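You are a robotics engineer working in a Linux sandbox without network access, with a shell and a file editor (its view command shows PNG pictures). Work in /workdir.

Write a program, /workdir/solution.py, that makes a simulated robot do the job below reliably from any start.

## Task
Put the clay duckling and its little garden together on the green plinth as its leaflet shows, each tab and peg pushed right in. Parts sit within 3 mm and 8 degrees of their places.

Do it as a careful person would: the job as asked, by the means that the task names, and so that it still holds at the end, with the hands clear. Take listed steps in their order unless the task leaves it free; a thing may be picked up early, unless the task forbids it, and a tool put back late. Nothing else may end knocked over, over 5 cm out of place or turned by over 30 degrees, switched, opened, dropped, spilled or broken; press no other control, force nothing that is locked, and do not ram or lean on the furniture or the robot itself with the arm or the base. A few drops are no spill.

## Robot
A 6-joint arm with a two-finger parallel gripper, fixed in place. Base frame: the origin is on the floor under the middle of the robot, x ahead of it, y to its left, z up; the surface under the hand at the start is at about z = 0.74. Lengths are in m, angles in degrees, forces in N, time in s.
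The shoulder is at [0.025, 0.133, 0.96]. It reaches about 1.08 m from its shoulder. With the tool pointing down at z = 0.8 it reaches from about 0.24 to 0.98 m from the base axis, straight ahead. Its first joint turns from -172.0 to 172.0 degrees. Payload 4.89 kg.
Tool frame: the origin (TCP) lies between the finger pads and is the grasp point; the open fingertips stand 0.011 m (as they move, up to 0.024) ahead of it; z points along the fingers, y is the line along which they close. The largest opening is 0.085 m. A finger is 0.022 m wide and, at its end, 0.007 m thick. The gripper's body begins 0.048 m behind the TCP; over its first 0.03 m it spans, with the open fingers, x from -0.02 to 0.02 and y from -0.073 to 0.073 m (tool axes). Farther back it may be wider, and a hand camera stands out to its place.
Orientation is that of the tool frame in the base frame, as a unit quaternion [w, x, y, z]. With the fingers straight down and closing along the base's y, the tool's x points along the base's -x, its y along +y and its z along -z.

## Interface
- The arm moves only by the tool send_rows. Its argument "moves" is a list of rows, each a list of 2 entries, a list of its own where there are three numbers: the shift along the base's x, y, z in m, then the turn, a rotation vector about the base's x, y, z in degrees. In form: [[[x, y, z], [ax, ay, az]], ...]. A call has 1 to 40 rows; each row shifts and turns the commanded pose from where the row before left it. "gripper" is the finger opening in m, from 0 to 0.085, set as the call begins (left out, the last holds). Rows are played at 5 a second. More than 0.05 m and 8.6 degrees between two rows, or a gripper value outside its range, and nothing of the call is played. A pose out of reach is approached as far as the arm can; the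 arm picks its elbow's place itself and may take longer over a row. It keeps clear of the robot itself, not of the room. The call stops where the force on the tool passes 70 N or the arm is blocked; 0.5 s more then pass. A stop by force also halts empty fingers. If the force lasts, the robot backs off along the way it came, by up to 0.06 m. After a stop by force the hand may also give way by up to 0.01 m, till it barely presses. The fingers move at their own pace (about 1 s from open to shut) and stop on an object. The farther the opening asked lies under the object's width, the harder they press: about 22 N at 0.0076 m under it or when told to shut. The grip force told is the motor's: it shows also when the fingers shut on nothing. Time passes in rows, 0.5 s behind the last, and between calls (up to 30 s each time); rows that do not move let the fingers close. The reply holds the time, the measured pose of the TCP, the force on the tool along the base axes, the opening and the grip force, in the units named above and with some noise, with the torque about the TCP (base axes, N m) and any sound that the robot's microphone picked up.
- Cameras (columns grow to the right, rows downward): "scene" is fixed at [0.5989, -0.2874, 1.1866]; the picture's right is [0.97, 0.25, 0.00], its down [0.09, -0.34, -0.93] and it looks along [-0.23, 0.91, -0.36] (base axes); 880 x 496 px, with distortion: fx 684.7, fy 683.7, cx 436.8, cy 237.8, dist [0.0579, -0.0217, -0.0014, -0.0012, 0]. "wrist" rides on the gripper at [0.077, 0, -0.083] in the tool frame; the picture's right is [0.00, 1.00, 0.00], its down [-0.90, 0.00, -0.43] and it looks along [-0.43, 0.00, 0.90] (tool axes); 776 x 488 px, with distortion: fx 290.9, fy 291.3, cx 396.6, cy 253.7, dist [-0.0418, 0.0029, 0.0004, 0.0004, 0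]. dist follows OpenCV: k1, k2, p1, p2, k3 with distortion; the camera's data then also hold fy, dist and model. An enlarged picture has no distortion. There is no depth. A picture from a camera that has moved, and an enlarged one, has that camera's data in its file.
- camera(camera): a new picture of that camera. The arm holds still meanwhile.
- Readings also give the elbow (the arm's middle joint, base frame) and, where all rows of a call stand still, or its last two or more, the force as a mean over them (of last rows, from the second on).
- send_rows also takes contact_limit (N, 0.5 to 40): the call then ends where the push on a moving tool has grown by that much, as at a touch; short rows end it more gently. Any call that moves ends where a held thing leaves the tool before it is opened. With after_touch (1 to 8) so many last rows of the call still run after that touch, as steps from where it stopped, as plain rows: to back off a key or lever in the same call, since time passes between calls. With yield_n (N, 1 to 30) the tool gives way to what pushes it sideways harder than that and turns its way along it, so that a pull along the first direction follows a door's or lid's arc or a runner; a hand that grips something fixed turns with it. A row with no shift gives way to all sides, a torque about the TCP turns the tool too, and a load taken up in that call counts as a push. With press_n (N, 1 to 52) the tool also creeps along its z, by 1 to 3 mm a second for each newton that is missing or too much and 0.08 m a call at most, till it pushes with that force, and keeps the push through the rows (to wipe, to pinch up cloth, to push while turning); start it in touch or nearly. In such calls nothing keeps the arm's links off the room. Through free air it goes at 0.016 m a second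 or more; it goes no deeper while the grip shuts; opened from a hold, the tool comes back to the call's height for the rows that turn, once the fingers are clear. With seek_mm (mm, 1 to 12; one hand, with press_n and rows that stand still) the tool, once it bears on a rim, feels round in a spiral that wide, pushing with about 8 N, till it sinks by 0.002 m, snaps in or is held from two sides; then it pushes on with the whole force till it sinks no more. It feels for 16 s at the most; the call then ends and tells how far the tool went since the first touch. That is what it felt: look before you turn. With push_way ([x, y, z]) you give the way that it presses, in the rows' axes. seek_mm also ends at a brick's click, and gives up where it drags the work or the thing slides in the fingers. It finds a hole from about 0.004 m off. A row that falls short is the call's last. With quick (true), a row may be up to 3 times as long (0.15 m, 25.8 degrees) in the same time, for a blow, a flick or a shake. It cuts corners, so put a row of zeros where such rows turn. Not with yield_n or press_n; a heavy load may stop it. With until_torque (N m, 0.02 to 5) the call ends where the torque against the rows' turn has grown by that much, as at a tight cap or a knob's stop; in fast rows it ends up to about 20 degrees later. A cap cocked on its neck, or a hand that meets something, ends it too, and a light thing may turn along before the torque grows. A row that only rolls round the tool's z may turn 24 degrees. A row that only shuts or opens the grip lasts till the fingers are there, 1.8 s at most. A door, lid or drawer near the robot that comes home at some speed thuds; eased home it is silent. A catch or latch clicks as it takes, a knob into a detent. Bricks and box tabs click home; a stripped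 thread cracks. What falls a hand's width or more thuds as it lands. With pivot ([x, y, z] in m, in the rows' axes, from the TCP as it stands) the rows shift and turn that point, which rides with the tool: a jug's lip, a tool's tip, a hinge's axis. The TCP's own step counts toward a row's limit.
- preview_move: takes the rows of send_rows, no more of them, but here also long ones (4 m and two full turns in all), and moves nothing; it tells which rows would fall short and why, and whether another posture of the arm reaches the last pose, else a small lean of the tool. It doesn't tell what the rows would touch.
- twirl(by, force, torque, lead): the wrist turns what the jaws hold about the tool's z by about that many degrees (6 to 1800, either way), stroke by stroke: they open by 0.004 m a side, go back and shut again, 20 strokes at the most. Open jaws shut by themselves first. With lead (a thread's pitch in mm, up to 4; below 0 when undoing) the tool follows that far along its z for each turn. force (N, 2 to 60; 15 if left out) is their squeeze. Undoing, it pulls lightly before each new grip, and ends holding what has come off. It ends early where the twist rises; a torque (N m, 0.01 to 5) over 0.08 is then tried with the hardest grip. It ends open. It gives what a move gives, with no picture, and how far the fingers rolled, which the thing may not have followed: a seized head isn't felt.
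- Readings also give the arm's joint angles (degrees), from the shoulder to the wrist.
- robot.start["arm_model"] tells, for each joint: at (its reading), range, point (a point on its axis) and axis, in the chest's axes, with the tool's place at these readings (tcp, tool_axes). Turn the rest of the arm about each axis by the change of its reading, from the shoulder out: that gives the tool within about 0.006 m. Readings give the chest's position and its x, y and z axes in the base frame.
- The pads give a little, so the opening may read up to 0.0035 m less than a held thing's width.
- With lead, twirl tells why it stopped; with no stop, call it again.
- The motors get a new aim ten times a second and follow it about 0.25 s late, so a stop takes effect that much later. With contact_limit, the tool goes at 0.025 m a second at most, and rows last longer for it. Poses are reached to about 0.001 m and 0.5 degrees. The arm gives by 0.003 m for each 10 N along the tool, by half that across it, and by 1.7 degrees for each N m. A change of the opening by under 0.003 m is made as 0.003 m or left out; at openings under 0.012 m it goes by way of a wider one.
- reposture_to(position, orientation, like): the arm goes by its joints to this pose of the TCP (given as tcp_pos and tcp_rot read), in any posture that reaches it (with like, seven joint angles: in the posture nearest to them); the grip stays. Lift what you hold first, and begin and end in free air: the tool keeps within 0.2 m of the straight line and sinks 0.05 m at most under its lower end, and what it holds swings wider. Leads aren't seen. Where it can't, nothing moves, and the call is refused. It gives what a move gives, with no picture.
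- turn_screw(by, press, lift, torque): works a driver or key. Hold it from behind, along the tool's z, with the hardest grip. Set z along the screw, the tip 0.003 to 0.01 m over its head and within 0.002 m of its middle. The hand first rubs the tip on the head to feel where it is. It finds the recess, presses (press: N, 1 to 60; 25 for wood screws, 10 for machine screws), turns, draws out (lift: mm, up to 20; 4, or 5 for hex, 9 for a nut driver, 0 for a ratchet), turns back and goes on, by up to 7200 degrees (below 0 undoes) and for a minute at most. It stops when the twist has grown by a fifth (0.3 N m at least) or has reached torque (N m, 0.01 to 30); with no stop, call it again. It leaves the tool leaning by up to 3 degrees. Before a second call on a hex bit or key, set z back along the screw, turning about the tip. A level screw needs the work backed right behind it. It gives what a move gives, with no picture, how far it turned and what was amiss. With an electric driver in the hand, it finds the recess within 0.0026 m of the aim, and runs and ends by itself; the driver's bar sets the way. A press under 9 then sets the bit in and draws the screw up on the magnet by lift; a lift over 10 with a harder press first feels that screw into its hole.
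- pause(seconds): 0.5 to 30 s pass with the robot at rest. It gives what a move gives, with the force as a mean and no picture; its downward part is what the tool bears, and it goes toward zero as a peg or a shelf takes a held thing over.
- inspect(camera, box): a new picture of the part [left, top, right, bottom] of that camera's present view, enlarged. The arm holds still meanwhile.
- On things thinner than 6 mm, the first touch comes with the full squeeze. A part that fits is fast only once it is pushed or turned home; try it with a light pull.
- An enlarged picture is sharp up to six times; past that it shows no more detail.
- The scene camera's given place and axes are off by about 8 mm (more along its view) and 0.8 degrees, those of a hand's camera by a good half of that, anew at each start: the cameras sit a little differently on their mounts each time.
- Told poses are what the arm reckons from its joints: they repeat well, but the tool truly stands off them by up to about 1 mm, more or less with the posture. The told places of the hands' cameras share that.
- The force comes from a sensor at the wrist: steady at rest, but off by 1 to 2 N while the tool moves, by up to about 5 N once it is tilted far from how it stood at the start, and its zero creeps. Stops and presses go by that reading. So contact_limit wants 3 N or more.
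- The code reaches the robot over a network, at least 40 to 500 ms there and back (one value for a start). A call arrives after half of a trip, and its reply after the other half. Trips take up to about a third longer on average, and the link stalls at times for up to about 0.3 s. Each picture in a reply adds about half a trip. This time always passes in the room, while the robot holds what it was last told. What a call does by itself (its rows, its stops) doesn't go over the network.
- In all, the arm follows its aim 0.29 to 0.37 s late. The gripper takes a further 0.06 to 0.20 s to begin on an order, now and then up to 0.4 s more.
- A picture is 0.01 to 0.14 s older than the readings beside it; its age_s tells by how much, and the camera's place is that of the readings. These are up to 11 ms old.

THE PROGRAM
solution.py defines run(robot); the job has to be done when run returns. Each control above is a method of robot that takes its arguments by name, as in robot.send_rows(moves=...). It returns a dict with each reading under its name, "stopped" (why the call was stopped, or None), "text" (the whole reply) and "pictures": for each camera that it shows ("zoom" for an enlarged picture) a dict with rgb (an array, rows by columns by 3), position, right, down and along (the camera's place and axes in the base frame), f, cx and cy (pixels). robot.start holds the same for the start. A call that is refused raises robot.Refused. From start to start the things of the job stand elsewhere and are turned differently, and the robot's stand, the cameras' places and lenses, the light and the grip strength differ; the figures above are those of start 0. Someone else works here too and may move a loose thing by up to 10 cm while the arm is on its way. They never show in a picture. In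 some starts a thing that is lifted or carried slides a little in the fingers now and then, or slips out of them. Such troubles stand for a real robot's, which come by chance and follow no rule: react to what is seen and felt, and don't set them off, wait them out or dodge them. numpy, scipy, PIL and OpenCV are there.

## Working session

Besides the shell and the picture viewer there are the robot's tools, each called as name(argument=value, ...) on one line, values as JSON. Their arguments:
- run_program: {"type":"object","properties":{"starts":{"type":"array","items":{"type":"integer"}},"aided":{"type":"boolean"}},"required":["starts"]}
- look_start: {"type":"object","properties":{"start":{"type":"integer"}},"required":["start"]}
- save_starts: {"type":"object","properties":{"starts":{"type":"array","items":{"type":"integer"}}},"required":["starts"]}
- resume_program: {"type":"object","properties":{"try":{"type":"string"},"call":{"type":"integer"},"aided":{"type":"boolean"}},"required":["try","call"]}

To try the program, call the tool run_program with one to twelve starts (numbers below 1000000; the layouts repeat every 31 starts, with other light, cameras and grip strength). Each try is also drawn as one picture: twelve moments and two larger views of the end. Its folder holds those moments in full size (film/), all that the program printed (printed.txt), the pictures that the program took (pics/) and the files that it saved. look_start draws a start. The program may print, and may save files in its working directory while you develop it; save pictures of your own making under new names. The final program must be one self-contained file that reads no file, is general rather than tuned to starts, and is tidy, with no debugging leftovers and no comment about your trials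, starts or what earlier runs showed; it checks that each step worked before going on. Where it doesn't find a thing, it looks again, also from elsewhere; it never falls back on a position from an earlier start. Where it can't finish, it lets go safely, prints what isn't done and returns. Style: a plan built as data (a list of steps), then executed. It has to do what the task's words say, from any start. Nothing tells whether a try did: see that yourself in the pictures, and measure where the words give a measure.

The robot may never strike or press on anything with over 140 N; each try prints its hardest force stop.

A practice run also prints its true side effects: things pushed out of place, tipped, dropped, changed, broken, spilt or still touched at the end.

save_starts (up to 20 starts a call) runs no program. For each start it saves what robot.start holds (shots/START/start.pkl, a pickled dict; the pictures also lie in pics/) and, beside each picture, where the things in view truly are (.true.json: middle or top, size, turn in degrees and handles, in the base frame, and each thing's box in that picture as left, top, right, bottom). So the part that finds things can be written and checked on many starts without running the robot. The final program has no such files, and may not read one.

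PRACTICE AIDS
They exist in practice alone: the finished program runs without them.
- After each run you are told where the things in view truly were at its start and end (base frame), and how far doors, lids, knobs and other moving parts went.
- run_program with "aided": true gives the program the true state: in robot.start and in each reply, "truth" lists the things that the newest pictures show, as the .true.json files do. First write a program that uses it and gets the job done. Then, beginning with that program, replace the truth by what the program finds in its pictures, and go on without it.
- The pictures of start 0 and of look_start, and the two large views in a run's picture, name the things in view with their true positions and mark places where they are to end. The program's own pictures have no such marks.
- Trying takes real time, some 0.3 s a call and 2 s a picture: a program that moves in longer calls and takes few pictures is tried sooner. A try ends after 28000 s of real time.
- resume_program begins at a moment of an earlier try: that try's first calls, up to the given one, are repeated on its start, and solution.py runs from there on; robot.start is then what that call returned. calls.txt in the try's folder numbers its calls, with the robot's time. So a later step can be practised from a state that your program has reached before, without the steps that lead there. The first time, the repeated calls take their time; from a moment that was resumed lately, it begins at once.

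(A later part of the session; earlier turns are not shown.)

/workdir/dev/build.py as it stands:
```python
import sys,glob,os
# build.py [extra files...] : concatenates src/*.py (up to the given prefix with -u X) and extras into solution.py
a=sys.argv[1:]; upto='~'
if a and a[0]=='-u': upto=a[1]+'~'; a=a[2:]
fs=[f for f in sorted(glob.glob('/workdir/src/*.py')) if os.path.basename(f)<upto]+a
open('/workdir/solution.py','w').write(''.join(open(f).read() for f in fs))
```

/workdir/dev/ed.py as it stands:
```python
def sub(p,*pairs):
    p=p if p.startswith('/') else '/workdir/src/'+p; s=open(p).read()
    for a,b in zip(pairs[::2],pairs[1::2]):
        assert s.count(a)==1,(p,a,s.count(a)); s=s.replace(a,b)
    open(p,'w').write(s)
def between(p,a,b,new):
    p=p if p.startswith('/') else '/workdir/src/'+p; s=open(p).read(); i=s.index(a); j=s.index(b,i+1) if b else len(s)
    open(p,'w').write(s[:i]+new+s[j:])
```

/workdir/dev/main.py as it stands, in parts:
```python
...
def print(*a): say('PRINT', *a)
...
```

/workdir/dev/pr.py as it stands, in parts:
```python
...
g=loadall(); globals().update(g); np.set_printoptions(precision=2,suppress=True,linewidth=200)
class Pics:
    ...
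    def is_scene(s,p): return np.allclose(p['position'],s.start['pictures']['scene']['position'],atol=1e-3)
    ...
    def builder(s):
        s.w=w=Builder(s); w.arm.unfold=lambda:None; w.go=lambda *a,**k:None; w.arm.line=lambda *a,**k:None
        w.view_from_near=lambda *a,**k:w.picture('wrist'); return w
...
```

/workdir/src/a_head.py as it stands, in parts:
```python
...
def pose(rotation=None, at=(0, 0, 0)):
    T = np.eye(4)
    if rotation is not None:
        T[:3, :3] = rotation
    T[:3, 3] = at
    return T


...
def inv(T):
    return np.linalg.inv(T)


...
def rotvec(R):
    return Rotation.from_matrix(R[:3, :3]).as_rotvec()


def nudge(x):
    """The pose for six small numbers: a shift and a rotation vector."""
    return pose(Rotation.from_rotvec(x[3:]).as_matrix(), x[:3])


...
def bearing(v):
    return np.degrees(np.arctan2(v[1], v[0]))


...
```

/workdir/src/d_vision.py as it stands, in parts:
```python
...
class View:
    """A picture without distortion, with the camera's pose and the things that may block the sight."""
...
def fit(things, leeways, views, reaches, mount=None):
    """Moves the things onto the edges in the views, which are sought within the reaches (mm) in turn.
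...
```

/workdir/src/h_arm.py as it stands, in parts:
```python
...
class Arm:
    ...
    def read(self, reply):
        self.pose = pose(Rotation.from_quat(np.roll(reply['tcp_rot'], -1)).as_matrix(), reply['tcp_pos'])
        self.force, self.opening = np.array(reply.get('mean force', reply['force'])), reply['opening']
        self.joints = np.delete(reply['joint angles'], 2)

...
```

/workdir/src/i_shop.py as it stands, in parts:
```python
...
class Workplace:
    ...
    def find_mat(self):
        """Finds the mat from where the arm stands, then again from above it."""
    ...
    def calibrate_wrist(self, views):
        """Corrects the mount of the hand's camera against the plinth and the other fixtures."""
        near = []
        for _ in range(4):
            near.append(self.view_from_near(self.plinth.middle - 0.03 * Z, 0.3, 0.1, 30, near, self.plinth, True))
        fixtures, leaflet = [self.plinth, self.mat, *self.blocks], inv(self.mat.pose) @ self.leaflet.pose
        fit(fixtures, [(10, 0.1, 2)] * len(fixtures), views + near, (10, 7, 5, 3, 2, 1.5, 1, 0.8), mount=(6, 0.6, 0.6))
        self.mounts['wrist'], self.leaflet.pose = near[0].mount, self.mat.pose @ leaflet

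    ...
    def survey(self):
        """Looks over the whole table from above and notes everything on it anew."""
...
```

```bash
cd /workdir && cat > /tmp/r5.py <<'E'
import sys; sys.path.insert(0,'/workdir/dev')
from pr import *
import time
mode=sys.argv[1]; rng=np.random.default_rng(int(sys.argv[2])); ds=[d for d in sorted(os.listdir('/workdir/runs')) if d[:3] in('035','036') and '3114' not in d][int(sys.argv[2])::2]
def run(d,E=None,look=None,stock=True):
    P=Pics(d); w=P.builder(); pic0=P.pic
    def pic(n):
        p=pic0(n); sc=np.allclose(p['position'],P.start['pictures']['scene']['position'],atol=1e-3)
        if E is not None and not sc:
            T=View(p).told@E; p.update(position=T[:3,3],right=T[:3,0],down=T[:3,1],along=T[:3,2])
        if look: p['rgb']=look(p['rgb'],sc)
        return p
    P.pic=pic
    if not stock: w.take_stock=lambda *a,**k:[]
    try: w.survey(); return w
    except Setback as e: return str(e)
for d in ds:
    w=run(d,stock=mode!='mount'); m=w.mounts['wrist']
    s=f"{d} {(m[:3,3]*1000).round(1)} {np.degrees(rotvec(m))} gw{w.gains['wrist']} gs{w.gains['scene']} n{len(w.loose)} | "
    for k in range(3 if mode=='mount' else 1):
        if mode=='mount':
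            N=nudge(np.r_[rng.normal(0,[.006,.006,.011]),np.radians(rng.normal(0,.7,3))]); v=run(d,m@inv(N),stock=False)
            s+=v if isinstance(v,str) else f"{np.linalg.norm(N[:3,3])*1000:.0f}/{np.degrees(np.linalg.norm(rotvec(N))):.1f}>{np.linalg.norm(v.plinth.middle-w.plinth.middle)*1000:.1f}  "
        else:
            G=np.exp(rng.normal(0,.07,(2,3))+rng.normal(0,.2,(2,1)))
            look=lambda im,sc:np.clip(cv2.GaussianBlur(im.astype(np.float32),(0,0),.6)*G[int(sc)]+rng.normal(0,3,im.shape),0,255).astype(np.uint8)
            v=run(d,look=look)
            s+=f"G{G[0]} "+(v if isinstance(v,str) else f"pl{np.linalg.norm(v.plinth.middle-w.plinth.middle)*1000:.1f} s{v.plinth.score:.2f} n{len(v.loose)} miss {[t.part.name for t in w.loose if not any(u.part is t.part and np.linalg.norm(u.middle-t.middle)<.008 for u in v.loose)]}")
    print(s,flush=True)
E
export OMP_NUM_THREADS=1; (python3 /tmp/r5.py mount 0 > /tmp/o1.txt 2>&1 & python3 /tmp/r5.py mount 1 > /tmp/o2.txt 2>&1; wait); cat /tmp/o1.txt /tmp/o2.txt | cut -c5-190
```

```text
start2237 [ 1.   6.5 -3.9] [-0.03 -0.09  0.66] gw[1.   0.97 0.89] gs[0.89 0.85 0.8 ] n0 | 7/0.5>0.1  12/1.0>0.0  20/0.7>0.1  
start2244 [-2.  -2.4 -5.8] [ 0.36 -0.14 -0.21] gw[1.06 1.07 1.07] gs[1.09 1.15 1.21] n0 | 7/1.1>0.0  10/0.7>0.0  6/0.5>0.0  
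start2252 [-2.4 -1.3  0.7] [-0.31 -0.36  0.1 ] gw[1.08 1.09 1.04] gs[0.95 1.04 1.12] n0 | 10/1.7>0.1  10/1.7>0.0  14/1.0>0.0  
start2254 [-3.   4.6 -0.7] [ 0.05 -0.22 -0.01] gw[1.03 1.   0.99] gs[0.88 0.9  0.94] n0 | 9/1.1>0.0  21/0.5>0.1  14/1.6>0.0  
start2256 [-1.6 -1.1 -3. ] [0.32 0.27 0.25] gw[1.07 1.12 1.15] gs[0.93 0.94 0.97] n0 | 21/1.2>0.1  12/0.9>0.0  11/1.6>0.1  
start2258 [ 0.2  6.5 -8.8] [0.31 0.07 0.51] gw[0.91 0.88 0.87] gs[0.9  0.88 0.9 ] n0 | 11/0.9>0.0  15/1.3>0.0  12/1.1>0.2  
start3100 [-1.8 -4.4  1.9] [ 0.21 -0.24  0.28] gw[0.94 0.89 0.88] gs[1.01 1.05 1.11] n0 | 15/0.2>0.1  17/1.1>0.1  7/1.1>0.0  
start3102 [2.5 1.4 8.6] [ 0.02 -0.05  0.44] gw[0.88 0.87 0.89] gs[0.75 0.77 0.85] n0 | 11/1.0>0.1  8/1.5>0.1  16/0.5>0.0  
start3104 [  1.1  -0.7 -14.1] [-0.01 -0.08  0.01] gw[1.   0.94 0.91] gs[1.01 0.98 1.02] n0 | 21/0.9>0.0  10/1.1>0.0  13/1.7>0.0  
start3107 [-1.1  1.5 -5.8] [-0.16  0.4  -0.21] gw[0.81 0.79 0.76] gs[0.82 0.82 0.82] n0 | 20/1.0>0.2  16/0.7>0.1  17/1.5>0.1  
start3109 [-5.2  0.7  1.1] [-0.38 -0.27  0.03] gw[1.2  1.15 1.12] gs[1.03 0.99 0.96] n0 | 9/0.5>0.1  10/1.7>0.0  7/1.5>0.0  
start3113 [-1.2  1.3  2. ] [-0.3  -0.03 -0.02] gw[1.06 1.02 1.03] gs[1.11 1.18 1.28] n0 | 9/1.3>0.0  6/1.4>0.0  16/0.6>0.1  
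start2243 [-0.8 -2.  -0.9] [-0.02  0.1   0.1 ] gw[0.74 0.74 0.74] gs[1.02 1.   1.07] n0 | 6/1.2>0.0  6/0.4>0.0  7/0.5>0.0  
start2251 [-2.2  4.8  3.5] [-0.04 -0.28 -0.33] gw[0.89 0.89 0.86] gs[0.96 0.95 0.97] n0 | 5/1.2>0.0  20/0.4>0.0  15/1.6>0.0  
start2253 [-1.9  1.7 -7.3] [ 0.15  0.1  -0.25] gw[0.89 0.82 0.74] gs[0.99 0.96 0.93] n0 | 11/1.0>0.1  6/0.4>0.0  7/0.8>0.1  
start2255 [ -1.5   1.  -10.3] [ 0.13  0.32 -0.25] gw[0.86 0.86 0.86] gs[0.97 0.98 1.04] n0 | 13/0.9>0.1  11/0.9>0.0  19/0.9>7.2  
start2257 [-1.1  3.5  2.2] [ 0.11  0.24 -0.49] gw[1.01 0.96 0.94] gs[1.42 1.42 1.55] n0 | 7/1.2>0.0  9/1.4>0.0  10/0.5>0.0  
start2259 [ 1.1 -3.5  1.5] [-0.19  0.2   0.02] gw[0.92 0.91 0.88] gs[0.97 0.98 0.98] n0 | 6/1.7>0.0  16/0.8>0.1  14/1.3>0.1  
start3101 [-3.3  6.1 -8.7] [-0.45 -0.05  0.17] gw[0.98 0.96 0.97] gs[1.14 1.08 1.07] n0 | 13/0.6>0.0  8/0.9>0.0  30/2.0>0.1  
start3103 [ 6.3  1.3 -1.2] [-0.33  0.1  -0.17] gw[0.9  0.9  0.91] gs[0.94 0.94 1.01] n0 | 12/0.6>0.1  4/0.9>0.0  14/1.0>0.1  
start3106 [ 0.2 -0.5  3.5] [-0.34 -0.04  0.32] gw[0.95 0.92 0.89] gs[0.96 0.97 1.06] n0 | 5/0.9>0.0  13/1.3>0.1  25/0.7>0.2  
start3108 [ 2.8  0.5 -2.7] [-0.27 -0.56  0.06] gw[0.94 0.91 0.87] gs[1.08 0.92 0.87] n0 | 9/1.5>0.1  4/0.1>0.0  13/1.3>0.0  
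start3110 [3.7 3.9 4.4] [-0.01 -0.14 -0.29] gw[0.83 0.79 0.75] gs[0.79 0.78 0.76] n0 | 11/2.2>0.1  18/0.9>0.1  17/1.4>0.0  
```

```bash
cd /workdir; export OMP_NUM_THREADS=1; (timeout 560 python3 /tmp/r5.py look 0 > /tmp/o1.txt 2>&1 & timeout 560 python3 /tmp/r5.py look 1 > /tmp/o2.txt 2>&1; wait); cat /tmp/o1.txt /tmp/o2.txt | sed 's/ \[.*gw/ gw/' | cut -c5-190
```

```text
start2237 gw[1.   0.97 0.89] gs[0.89 0.85 0.8 ] n14 | G[1.31 1.29 1.36] pl0.0 s0.77 n14 miss []
start2244 gw[1.06 1.07 1.07] gs[1.09 1.15 1.21] n14 | G[1.1  1.06 1.03] pl0.0 s0.86 n14 miss []
start2252 gw[1.08 1.09 1.04] gs[0.95 1.04 1.12] n14 | G[0.96 1.06 0.86] pl0.0 s0.81 n14 miss []
eback (most recent call last):
le "/tmp/r5.py", line 27, in <module>
v=run(d,look=look)
le "/tmp/r5.py", line 15, in run
try: w.survey(); return w
     ~~~~~~~~^^
le "i_shop", line 268, in survey
le "i_shop", line 164, in find_mat
le "i_shop", line 106, in picture
le "/workdir/dev/pr.py", line 17, in inspect
p=s.pic(s.ns[s.k]); s.k+=1; assert s.is_scene(p)==(camera=='scene'),(s.ns[s.k-1],camera)
                                   ^^^^^^^^^^^^^^^^^^^^^^^^^^^^^^^^
rtionError: (7, 'scene')
start2243 gw[0.74 0.74 0.74] gs[1.02 1.   1.07] n14 | G[0.92 0.95 0.92] pl0.0 s0.79 n14 miss []
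start2251 gw[0.89 0.89 0.86] gs[0.96 0.95 0.97] n14 | G[0.77 0.7  0.68] pl0.0 s0.85 n14 miss ['wing']
eback (most recent call last):
le "/tmp/r5.py", line 27, in <module>
v=run(d,look=look)
le "/tmp/r5.py", line 15, in run
try: w.survey(); return w
     ~~~~~~~~^^
le "i_shop", line 268, in survey
le "i_shop", line 164, in find_mat
le "i_shop", line 106, in picture
le "/workdir/dev/pr.py", line 17, in inspect
p=s.pic(s.ns[s.k]); s.k+=1; assert s.is_scene(p)==(camera=='scene'),(s.ns[s.k-1],camera)
                                   ^^^^^^^^^^^^^^^^^^^^^^^^^^^^^^^^
rtionError: (7, 'scene')
```

```bash
cd /workdir; export OMP_NUM_THREADS=1; cat > /tmp/r6.py <<'E'
# how well the mat is found from the first pictures under colour casts
import sys; sys.path.insert(0,'/workdir/dev')
from pr import *
rng=np.random.default_rng(int(sys.argv[1])); ds=[d for d in sorted(os.listdir('/workdir/runs')) if d[:3] in('035','036')][int(sys.argv[1])::2]
def run(d,G):
    P=Pics(d); w=P.builder(); pic0=P.pic
    def pic(n):
        p=pic0(n); p['rgb']=np.clip(p['rgb']*G[int(P.is_scene(p))],0,255).astype(np.uint8); return p
    P.pic=pic; sc=[]; l0=g['locate']
    def loc(*a): r=l0(*a); sc.append(r.score); return r
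    g['locate']=loc
    try: w.find_mat(); r=w
    except (Setback,AssertionError): r=None
    g['locate']=l0
    return r,sc
for d in ds:
    w,sc=run(d,np.ones((2,3))); gw=w.gains['wrist']; print(d,np.array(sc),gw/gw.mean())
    for k in range(4):
        G=np.exp(rng.normal(0,.07,(2,3))+rng.normal(0,.2,(2,1))); v,sc=run(d,G)
        tot=G[0]/gw; tot/=tot.mean()
        if v is None or np.linalg.norm(v.mat.middle-w.mat.middle)>.004 or min(sc)<.2 or np.abs(v.gains['wrist']*G[0]/gw-1).max()>.03: print('    ',tot,np.array(sc),None if v is None else ((v.mat.middle-w.mat.middle)*1000,v.gains['wrist']*G[0]/gw),flush=True)
E
(timeout 560 python3 /tmp/r6.py 0 > /tmp/o1.txt 2>&1 & timeout 560 python3 /tmp/r6.py 1 > /tmp/o2.txt 2>&1; wait); cat /tmp/o1.txt /tmp/o2.txt | cut -c1-190
```

```text
035_start2237 [0.37 0.39] [1.05 1.02 0.93]
     [0.96 0.95 1.08] [0.15 0.39] (array([ 0., -0.,  0.]), array([1.03, 1.03, 1.04]))
035_start2244 [0.43 0.43] [1.01 1.   0.99]
     [0.87 1.06 1.06] [0.41 0.43] (array([0.  , 0.  , 0.01]), array([1.2 , 1.24, 1.29]))
035_start2252 [0.32 0.4 ] [1.02 1.02 0.96]
     [0.96 0.92 1.12] [0.16 0.4 ] (array([ 0.01,  0.  , -0.01]), array([1.02, 1.02, 1.03]))
     [0.99 0.89 1.12] [0.17 0.07] None
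     [0.91 1.09 1.01] [0.17 0.4 ] (array([ 0.06, -0.03, -0.09]), array([1.13, 1.16, 1.21]))
035_start2254 [0.42 0.39] [1.03 0.99 0.97]
035_start2256 [0.41 0.42] [0.98 1.01 1.01]
     [1.11 1.06 0.83] [0.36 0.41] (array([ 0., -0.,  0.]), array([0.97, 0.97, 0.97]))
035_start2258 [0.34 0.34] [1.03 0.99 0.98]
     [0.92 1.14 0.93] [0.18 0.03] None
036_start3100 [0.32 0.35] [1.04 0.99 0.98]
     [0.91 1.09 1.01] [0.19 0.36] (array([-0.01,  0.01,  0.02]), array([1.06, 1.09, 1.14]))
036_start3102 [0.25 0.38] [1.01 0.99 1.  ]
     [1.04 0.94 1.02] [0.1] None
     [1.   0.95 1.05] [0.09] None
036_start3104 [0.34 0.36] [1.05 0.99 0.96]
     [0.95 1.06 0.99] [0.31 0.36] (array([-0.01,  0.01, -0.  ]), array([1.04, 1.04, 1.05]))
     [0.99 0.98 1.03] [0.17 0.36] (array([ 0.,  0., -0.]), array([1.01, 1.02, 1.02]))
036_start3107 [0.38 0.37] [1.05 1.01 0.94]
     [1.01 0.89 1.1 ] [0.3  0.02] None
036_start3109 [0.4  0.41] [1.04 1.   0.97]
036_start3113 [0.38 0.44] [1.02 0.99 0.99]
     [0.85 1.12 1.03] [0.18 0.06] None
035_start2243 [0.34 0.42] [1.01 1.   0.99]
     [1.02 1.01 0.98] [0.33 0.41] (array([-0.01,  0.02, -0.03]), array([1.08, 1.01, 1.02]))
     [0.91 0.98 1.11] [0.34 0.42] (array([-0.  ,  0.  , -0.01]), array([1.05, 1.02, 1.03]))
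035_start2251 [0.39 0.42] [1.01 1.01 0.97]
     [0.91 1.08 1.02] [0.38 0.42] (array([-0.  ,  0.  ,  0.01]), array([1.13, 1.14, 1.16]))
     [0.98 1.01 1.01] [0.38 0.42] (array([-0., -0., -0.]), array([1.03, 1.03, 1.03]))
     [1.06 0.99 0.95] [0.39 0.42] (array([-0., -0.,  0.]), array([1.05, 1.05, 1.05]))
035_start2253 [0.35 0.4 ] [1.09 1.   0.9 ]
     [0.92 0.96 1.12] [0.19 0.4 ] (array([ 0., -0., -0.]), array([0.98, 0.98, 0.98]))
     [0.85 1.04 1.11] [0.34 0.4 ] (array([ 0.02, -0.01, -0.01]), array([1.12, 1.14, 1.19]))
035_start2255 [0.39 0.39] [1.01 1.   0.99]
     [1.05 1.01 0.94] [0.19 0.39] (array([-0.,  0.,  0.]), array([1.  , 1.  , 1.01]))
     [1.15 0.95 0.9 ] [0.12 0.32] (array([ 0.  ,  0.01, -0.07]), array([1.14, 0.94, 0.89]))
035_start2257 [0.26 0.46] [1.04 0.99 0.97]
     [0.97 0.97 1.06] [0.27 0.46] (array([ 0.01, -0.  ,  0.  ]), array([0.97, 0.97, 0.96]))
     [1.   0.98 1.02] [0.23 0.46] (array([ 0., -0.,  0.]), array([1.2 , 1.21, 1.23]))
035_start2259 [0.34 0.42] [1.02 1.01 0.97]
036_start3101 [0.22 0.37] [1.02 0.99 0.99]
     [1.09 0.87 1.04] [0.18 0.11] None
     [1.04 1.09 0.87] [0.17 0.37] (array([-0.  , -0.  , -0.01]), array([1.03, 1.03, 1.04]))
036_start3103 [0.36 0.36] [1.   0.99 1.01]
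     [1.   0.99 1.01] [0.12 0.36] (array([-0.  ,  0.  ,  0.01]), array([1.01, 1.02, 1.04]))
036_start3106 [0.35 0.39] [1.04 1.   0.96]
     [0.99 0.93 1.08] [0.15 0.39] (array([ 0.01, -0.01, -0.  ]), array([1.04, 1.05, 1.08]))
     [0.8  1.22 0.98] [0.19 0.07] None
036_start3108 [0.29 0.42] [1.04 1.   0.96]
     [0.92 1.04 1.04] [0.16 0.42] (array([ 0., -0.,  0.]), array([1.  , 1.  , 1.01]))
     [0.87 1.   1.13] [0.23 0.42] (array([-0.,  0.,  0.]), array([1.04, 1.05, 1.07]))
     [0.94 0.95 1.11] [0.04] None
     [0.96 0.98 1.06] [0.04] None
036_start3110 [0.36 0.36] [1.06 1.01 0.93]
     [0.87 1.01 1.11] [0.36 0.37] (array([-0.  ,  0.  ,  0.01]), array([1.06, 1.08, 1.12]))
     [0.98 1.11 0.92] [0.08] None
036_start3114 [0.43 0.42] [1.07 1.01 0.93]
     [0.89 0.96 1.15] [0.41 0.42] (array([ 0.01,  0.  , -0.  ]), array([1.02, 1.03, 1.04]))
```

```bash
cd /workdir; export OMP_NUM_THREADS=1; cat > /tmp/r7.py <<'E'
exec(open('/tmp/r5.py').read().split("for d in ds:")[0])
for d in ds:
    Ns=[nudge(np.r_[rng.normal(0,[.006,.006,.011]),np.radians(rng.normal(0,.7,3))]) for k in range(3)]
    if '2255' in d: break
N=Ns[2]; print(N[:3,3]*1000,np.degrees(rotvec(N)))
w=run(d,stock=False); m=w.mounts['wrist']
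f0=g['fit']
def f(things,lee,views,reaches,mount=None):
    f0(things,lee,views,reaches,mount)
    if mount and len(views)>2: print([ (t.part.name,(t.middle*1000).round(1).tolist(),round(t.score,2)) for t in things],views[0].mount[:3,3]*1000,np.degrees(rotvec(views[0].mount)))
g['fit']=f
run(d,stock=False)
v=run(d,m@inv(N),stock=False); print((v.plinth.middle-w.plinth.middle)*1000,v.plinth.score, bearing(v.plinth.pose[:3,0]),bearing(w.plinth.pose[:3,0]))
E
python3 /tmp/r7.py mount 1
```

```text
[  1.41   4.56 -18.14] [ 0.18  0.86 -0.21]
[('mat', [449.7, 494.0, 728.9], np.float64(0.9))] [-0.77 -1.34  0.1 ] [ 0.1   0.3  -0.26]
[('plinth', [478.0, 439.7, 801.8], np.float64(0.83)), ('mat', [449.8, 493.3, 739.9], np.float64(0.83)), ('slotted block', [297.7, 567.6, 750.2], np.float64(0.82)), ('drilled block', [389.6, 659.5, 750.3], np.float64(0.8))] [ -1.53   1.03 -10.34] [ 0.13  0.32 -0.25]
[('mat', [449.8, 493.7, 720.9], np.float64(0.91))] [2.19 1.01 0.18] [ 0.14  0.84 -0.23]
[('plinth', [479.6, 441.5, 795.0], np.float64(0.61)), ('mat', [451.7, 495.0, 733.1], np.float64(0.78)), ('slotted block', [299.6, 569.5, 743.6], np.float64(0.78)), ('drilled block', [391.6, 661.4, 743.6], np.float64(0.76))] [  4.23   4.3  -11.33] [ 0.2   0.83 -0.15]
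[ 1.61  1.85 -6.72] 0.7914030189168708 -44.535050203397205 -44.471177364688245
```

```bash
cd /workdir; export OMP_NUM_THREADS=1; cat > /tmp/e.py <<'E'
exec(open('/workdir/dev/ed.py').read())
sub('i_shop.py','''        fit(fixtures, [(10, 0.1, 2)] * len(fixtures), views + near, (10, 7, 5, 3, 2, 1.5, 1, 0.8), mount=(6, 0.6, 0.6))
''','''        for reaches in ((16, 12, 10, 7, 5), (7, 5, 3, 2, 1.5, 1, 0.8)):
            fit(fixtures, [(10, 0.1, 2)] * len(fixtures), views + near, reaches, mount=(8, 0.6, 0.6))
''')
E
python3 /tmp/e.py; python3 /tmp/r7.py mount 1 | cut -c1-250;  sed 's/\[.006,.006,.011\]/[.008,.008,.016]/;s/normal(0,.7,3)/normal(0,.9,3)/' /tmp/r5.py > /tmp/r5b.py;  (python3 /tmp/r5b.py mount 0 > /tmp/o1.txt 2>&1 & python3 /tmp/r5b.py mount 1 > /tmp/o2.txt 2>&1; wait); cat /tmp/o1.txt /tmp/o2.txt | sed 's/gw.*|//' | cut -c5-190
```

```text
[  1.41   4.56 -18.14] [ 0.18  0.86 -0.21]
[('mat', [449.7, 494.0, 728.9], np.float64(0.9))] [-0.77 -1.34  0.1 ] [ 0.1   0.3  -0.26]
[('plinth', [478.0, 439.6, 801.6], np.float64(0.89)), ('mat', [449.7, 493.3, 739.6], np.float64(0.92)), ('slotted block', [297.7, 567.4, 749.9], np.float64(0.88)), ('drilled block', [389.6, 659.5, 750.0], np.float64(0.95))] [ -1.55   0.91 -10.04] [ 0
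[('plinth', [478.0, 439.7, 801.8], np.float64(0.84)), ('mat', [449.8, 493.3, 739.9], np.float64(0.83)), ('slotted block', [297.7, 567.5, 750.3], np.float64(0.82)), ('drilled block', [389.6, 659.5, 750.3], np.float64(0.8))] [ -1.5    1.06 -10.37] [ 0.
[('mat', [449.8, 493.7, 721.0], np.float64(0.91))] [2.17 0.98 0.18] [ 0.13  0.84 -0.24]
[('plinth', [479.7, 441.4, 795.5], np.float64(0.79)), ('mat', [451.5, 495.0, 733.4], np.float64(0.88)), ('slotted block', [299.4, 569.3, 743.8], np.float64(0.85)), ('drilled block', [391.4, 661.2, 743.9], np.float64(0.93))] [  3.91   3.8  -11.63] [ 0
[('plinth', [478.0, 439.7, 801.7], np.float64(0.84)), ('mat', [449.8, 493.3, 739.9], np.float64(0.83)), ('slotted block', [297.7, 567.6, 750.2], np.float64(0.82)), ('drilled block', [389.6, 659.6, 750.3], np.float64(0.8))] [  1.41   4.54 -18.08] [ 0.
[ 0.01  0.   -0.03] 0.7975483094217709 -44.47766267401701 -44.473502980188314
start2237 [ 1.   6.5 -3.9] [-0.02 -0.08  0.66]  10/0.6>0.1  17/1.3>0.0  27/0.9>0.1  
start2244 [-2.  -2.4 -5.9] [ 0.36 -0.14 -0.22]  9/1.4>0.0  14/0.9>0.0  9/0.6>0.0  
start2252 [-2.4 -1.3  0.7] [-0.31 -0.36  0.1 ]  14/2.2>0.1  13/2.2>0.0  19/1.2>0.0  
start2254 [-3.   4.6 -0.7] [ 0.05 -0.22 -0.01]  13/1.4>0.0  the plinth is not to be seen19/2.1>0.0  
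start2256 [-1.6 -1.1 -3. ] [0.32 0.26 0.25]  the plinth is not to be seen16/1.2>0.1  15/2.0>0.1  
start2258 [ 0.2  6.5 -8.8] [0.31 0.07 0.51]  15/1.2>0.0  22/1.6>0.1  16/1.4>0.1  
start3100 [-1.9 -4.4  1.9] [ 0.22 -0.24  0.28]  20/0.2>0.1  the plinth is not to be seen9/1.5>0.0  
start3102 [2.5 1.4 8.6] [ 0.02 -0.05  0.44]  15/1.3>0.1  11/1.9>0.1  22/0.6>0.0  
start3104 [  1.   -0.6 -14.1] [-0.   -0.07  0.01]  31/1.2>0.1  14/1.4>0.0  19/2.2>0.0  
start3107 [-1.1  1.5 -5.8] [-0.16  0.4  -0.21]  the plinth is not to be seen23/0.9>0.1  24/2.0>0.1  
start3109 [-5.2  0.7  1.1] [-0.37 -0.28  0.03]  13/0.6>0.0  13/2.2>0.0  10/1.9>0.0  
start3113 [-1.2  1.3  2. ] [-0.3  -0.03 -0.03]  12/1.7>0.0  8/1.8>0.0  22/0.8>0.1  
start2243 [-0.8 -1.9 -0.9] [-0.02  0.09  0.1 ]  9/1.5>0.0  9/0.6>0.0  10/0.6>0.0  
start2251 [-2.2  4.8  3.5] [-0.04 -0.28 -0.34]  7/1.5>0.0  27/0.5>0.0  the plinth is not to be seen
start2253 [-1.8  1.7 -7.2] [ 0.16  0.1  -0.25]  14/1.3>0.1  8/0.5>0.0  10/1.1>0.0  
start2255 [ -1.5   1.1 -10.4] [ 0.14  0.32 -0.25]  18/1.2>0.1  16/1.1>0.0  27/1.2>0.1  
start2257 [-1.1  3.5  2.2] [ 0.12  0.23 -0.49]  10/1.6>0.0  13/1.8>0.0  14/0.6>0.0  
start2259 [ 1.1 -3.5  1.6] [-0.18  0.2   0.02]  7/2.2>0.0  23/1.0>0.1  20/1.6>0.1  
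start3101 [-3.3  6.2 -8.7] [-0.45 -0.05  0.17]  18/0.8>0.0  11/1.2>0.0  the plinth is not to be seen
start3103 [ 6.3  1.3 -1.2] [-0.33  0.1  -0.17]  17/0.7>0.1  5/1.2>0.0  20/1.3>0.1  
start3106 [ 0.3 -0.5  3.5] [-0.34 -0.05  0.31]  6/1.1>0.0  19/1.7>0.1  35/0.8>0.2  
start3108 [ 2.8  0.5 -2.7] [-0.27 -0.56  0.06]  12/1.9>0.0  5/0.2>0.0  18/1.7>0.0  
start3110 [3.7 4.  4.4] [-0.   -0.14 -0.29]  15/2.9>0.1  the plinth is not to be seen23/1.8>0.0  
```

```bash
cd /workdir && python3 dev/build.py && awk 'length>120' solution.py | wc -l && python3 -c "import solution" && cp solution.py old/solution_037_final.py && rm -rf old/src_037 && cp -r src old/src_037 && diff old/solution_036_final.py solution.py
```

```text
0
498a499,504
>     def mounted(self, mount):
>         """The same picture, taken to come from a camera that sits otherwise on its mount."""
>         view = copy.copy(self)
>         view.mount, view.pose = mount, self.told @ mount
>         return view
> 
607c613
< FREE, RESTING, UPRIGHT, STILL = (20, 40, 40), (20, 2, 40), (40, 0.1, 20), (0.05, 0.02, 0.02)
---
> FREE, RESTING, UPRIGHT, STILL = (20, 40, 40), (20, 2, 40), (40, 0.1, 20), (0.01, 0.005, 0.005)
1427,1428c1433,1434
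<     def calibrate(self, views):
<         """Corrects the mounts of both cameras against the plinth and the other fixtures."""
---
>     def calibrate_wrist(self, views):
>         """Corrects the mount of the hand's camera against the plinth and the other fixtures."""
1433c1439,1440
<         fit(fixtures, [(10, 0.1, 2)] * len(fixtures), views + near, (10, 7, 5, 3, 2, 1.5, 1, 0.8), mount=(6, 0.6, 0.6))
---
>         for reaches in ((16, 12, 10, 7, 5), (7, 5, 3, 2, 1.5, 1, 0.8)):
>             fit(fixtures, [(10, 0.1, 2)] * len(fixtures), views + near, reaches, mount=(8, 0.6, 0.6))
1435,1441c1442,1456
<         scene = [self.picture('scene')]
<         self.balance('scene', scene)
<         fit([self.mat], [STILL], scene, (45, 35, 25, 18, 12, 8), mount=(10, 0.8, 0.8))
<         self.mounts['scene'] = scene[0].mount
<         scene.append(self.picture('scene', self.plinth.middle, 0.1))
<         fit(fixtures, [STILL] * len(fixtures), scene, (10, 7, 5, 3, 2, 1.5, 1), mount=(8, 0.5, 0.5))
<         self.mounts['scene'] = scene[0].mount
---
> 
>     def calibrate_scene(self):
>         """Corrects the mount of the fixed camera against the fixtures, beginning from many guesses."""
>         fixtures, whole, trials = [self.plinth, self.mat, *self.blocks], self.picture('scene'), []
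>         self.balance('scene', [whole])
>         for pitch, yaw in itertools.product((-2.4, -1.2, 0, 1.2, 2.4), (-1.6, 0, 1.6)):
>             view = whole.mounted(turn(X, pitch) @ turn(Y, yaw))
>             fit(fixtures, [STILL] * len(fixtures), [view], (35, 25, 18, 12, 8, 5, 4), mount=(10, 0.8, 0.8))
>             trials.append((sum(fixture.score for fixture in fixtures), view.mount))
>         self.mounts['scene'] = max(trials, key=lambda trial: trial[0])[1]
>         views = [whole.mounted(self.mounts['scene']), self.picture('scene', self.plinth.middle, 0.1)]
>         fit(fixtures, [STILL] * len(fixtures), views, (7, 5, 3, 2, 1.5, 1), mount=(8, 0.5, 0.5))
>         self.mounts['scene'] = views[0].mount
>         if self.plinth.score < 0.45:
>             raise Setback('the cameras do not agree about the plinth')
1457c1472,1473
<             self.calibrate(views)
---
>             self.calibrate_wrist(views)
>             self.calibrate_scene()
```

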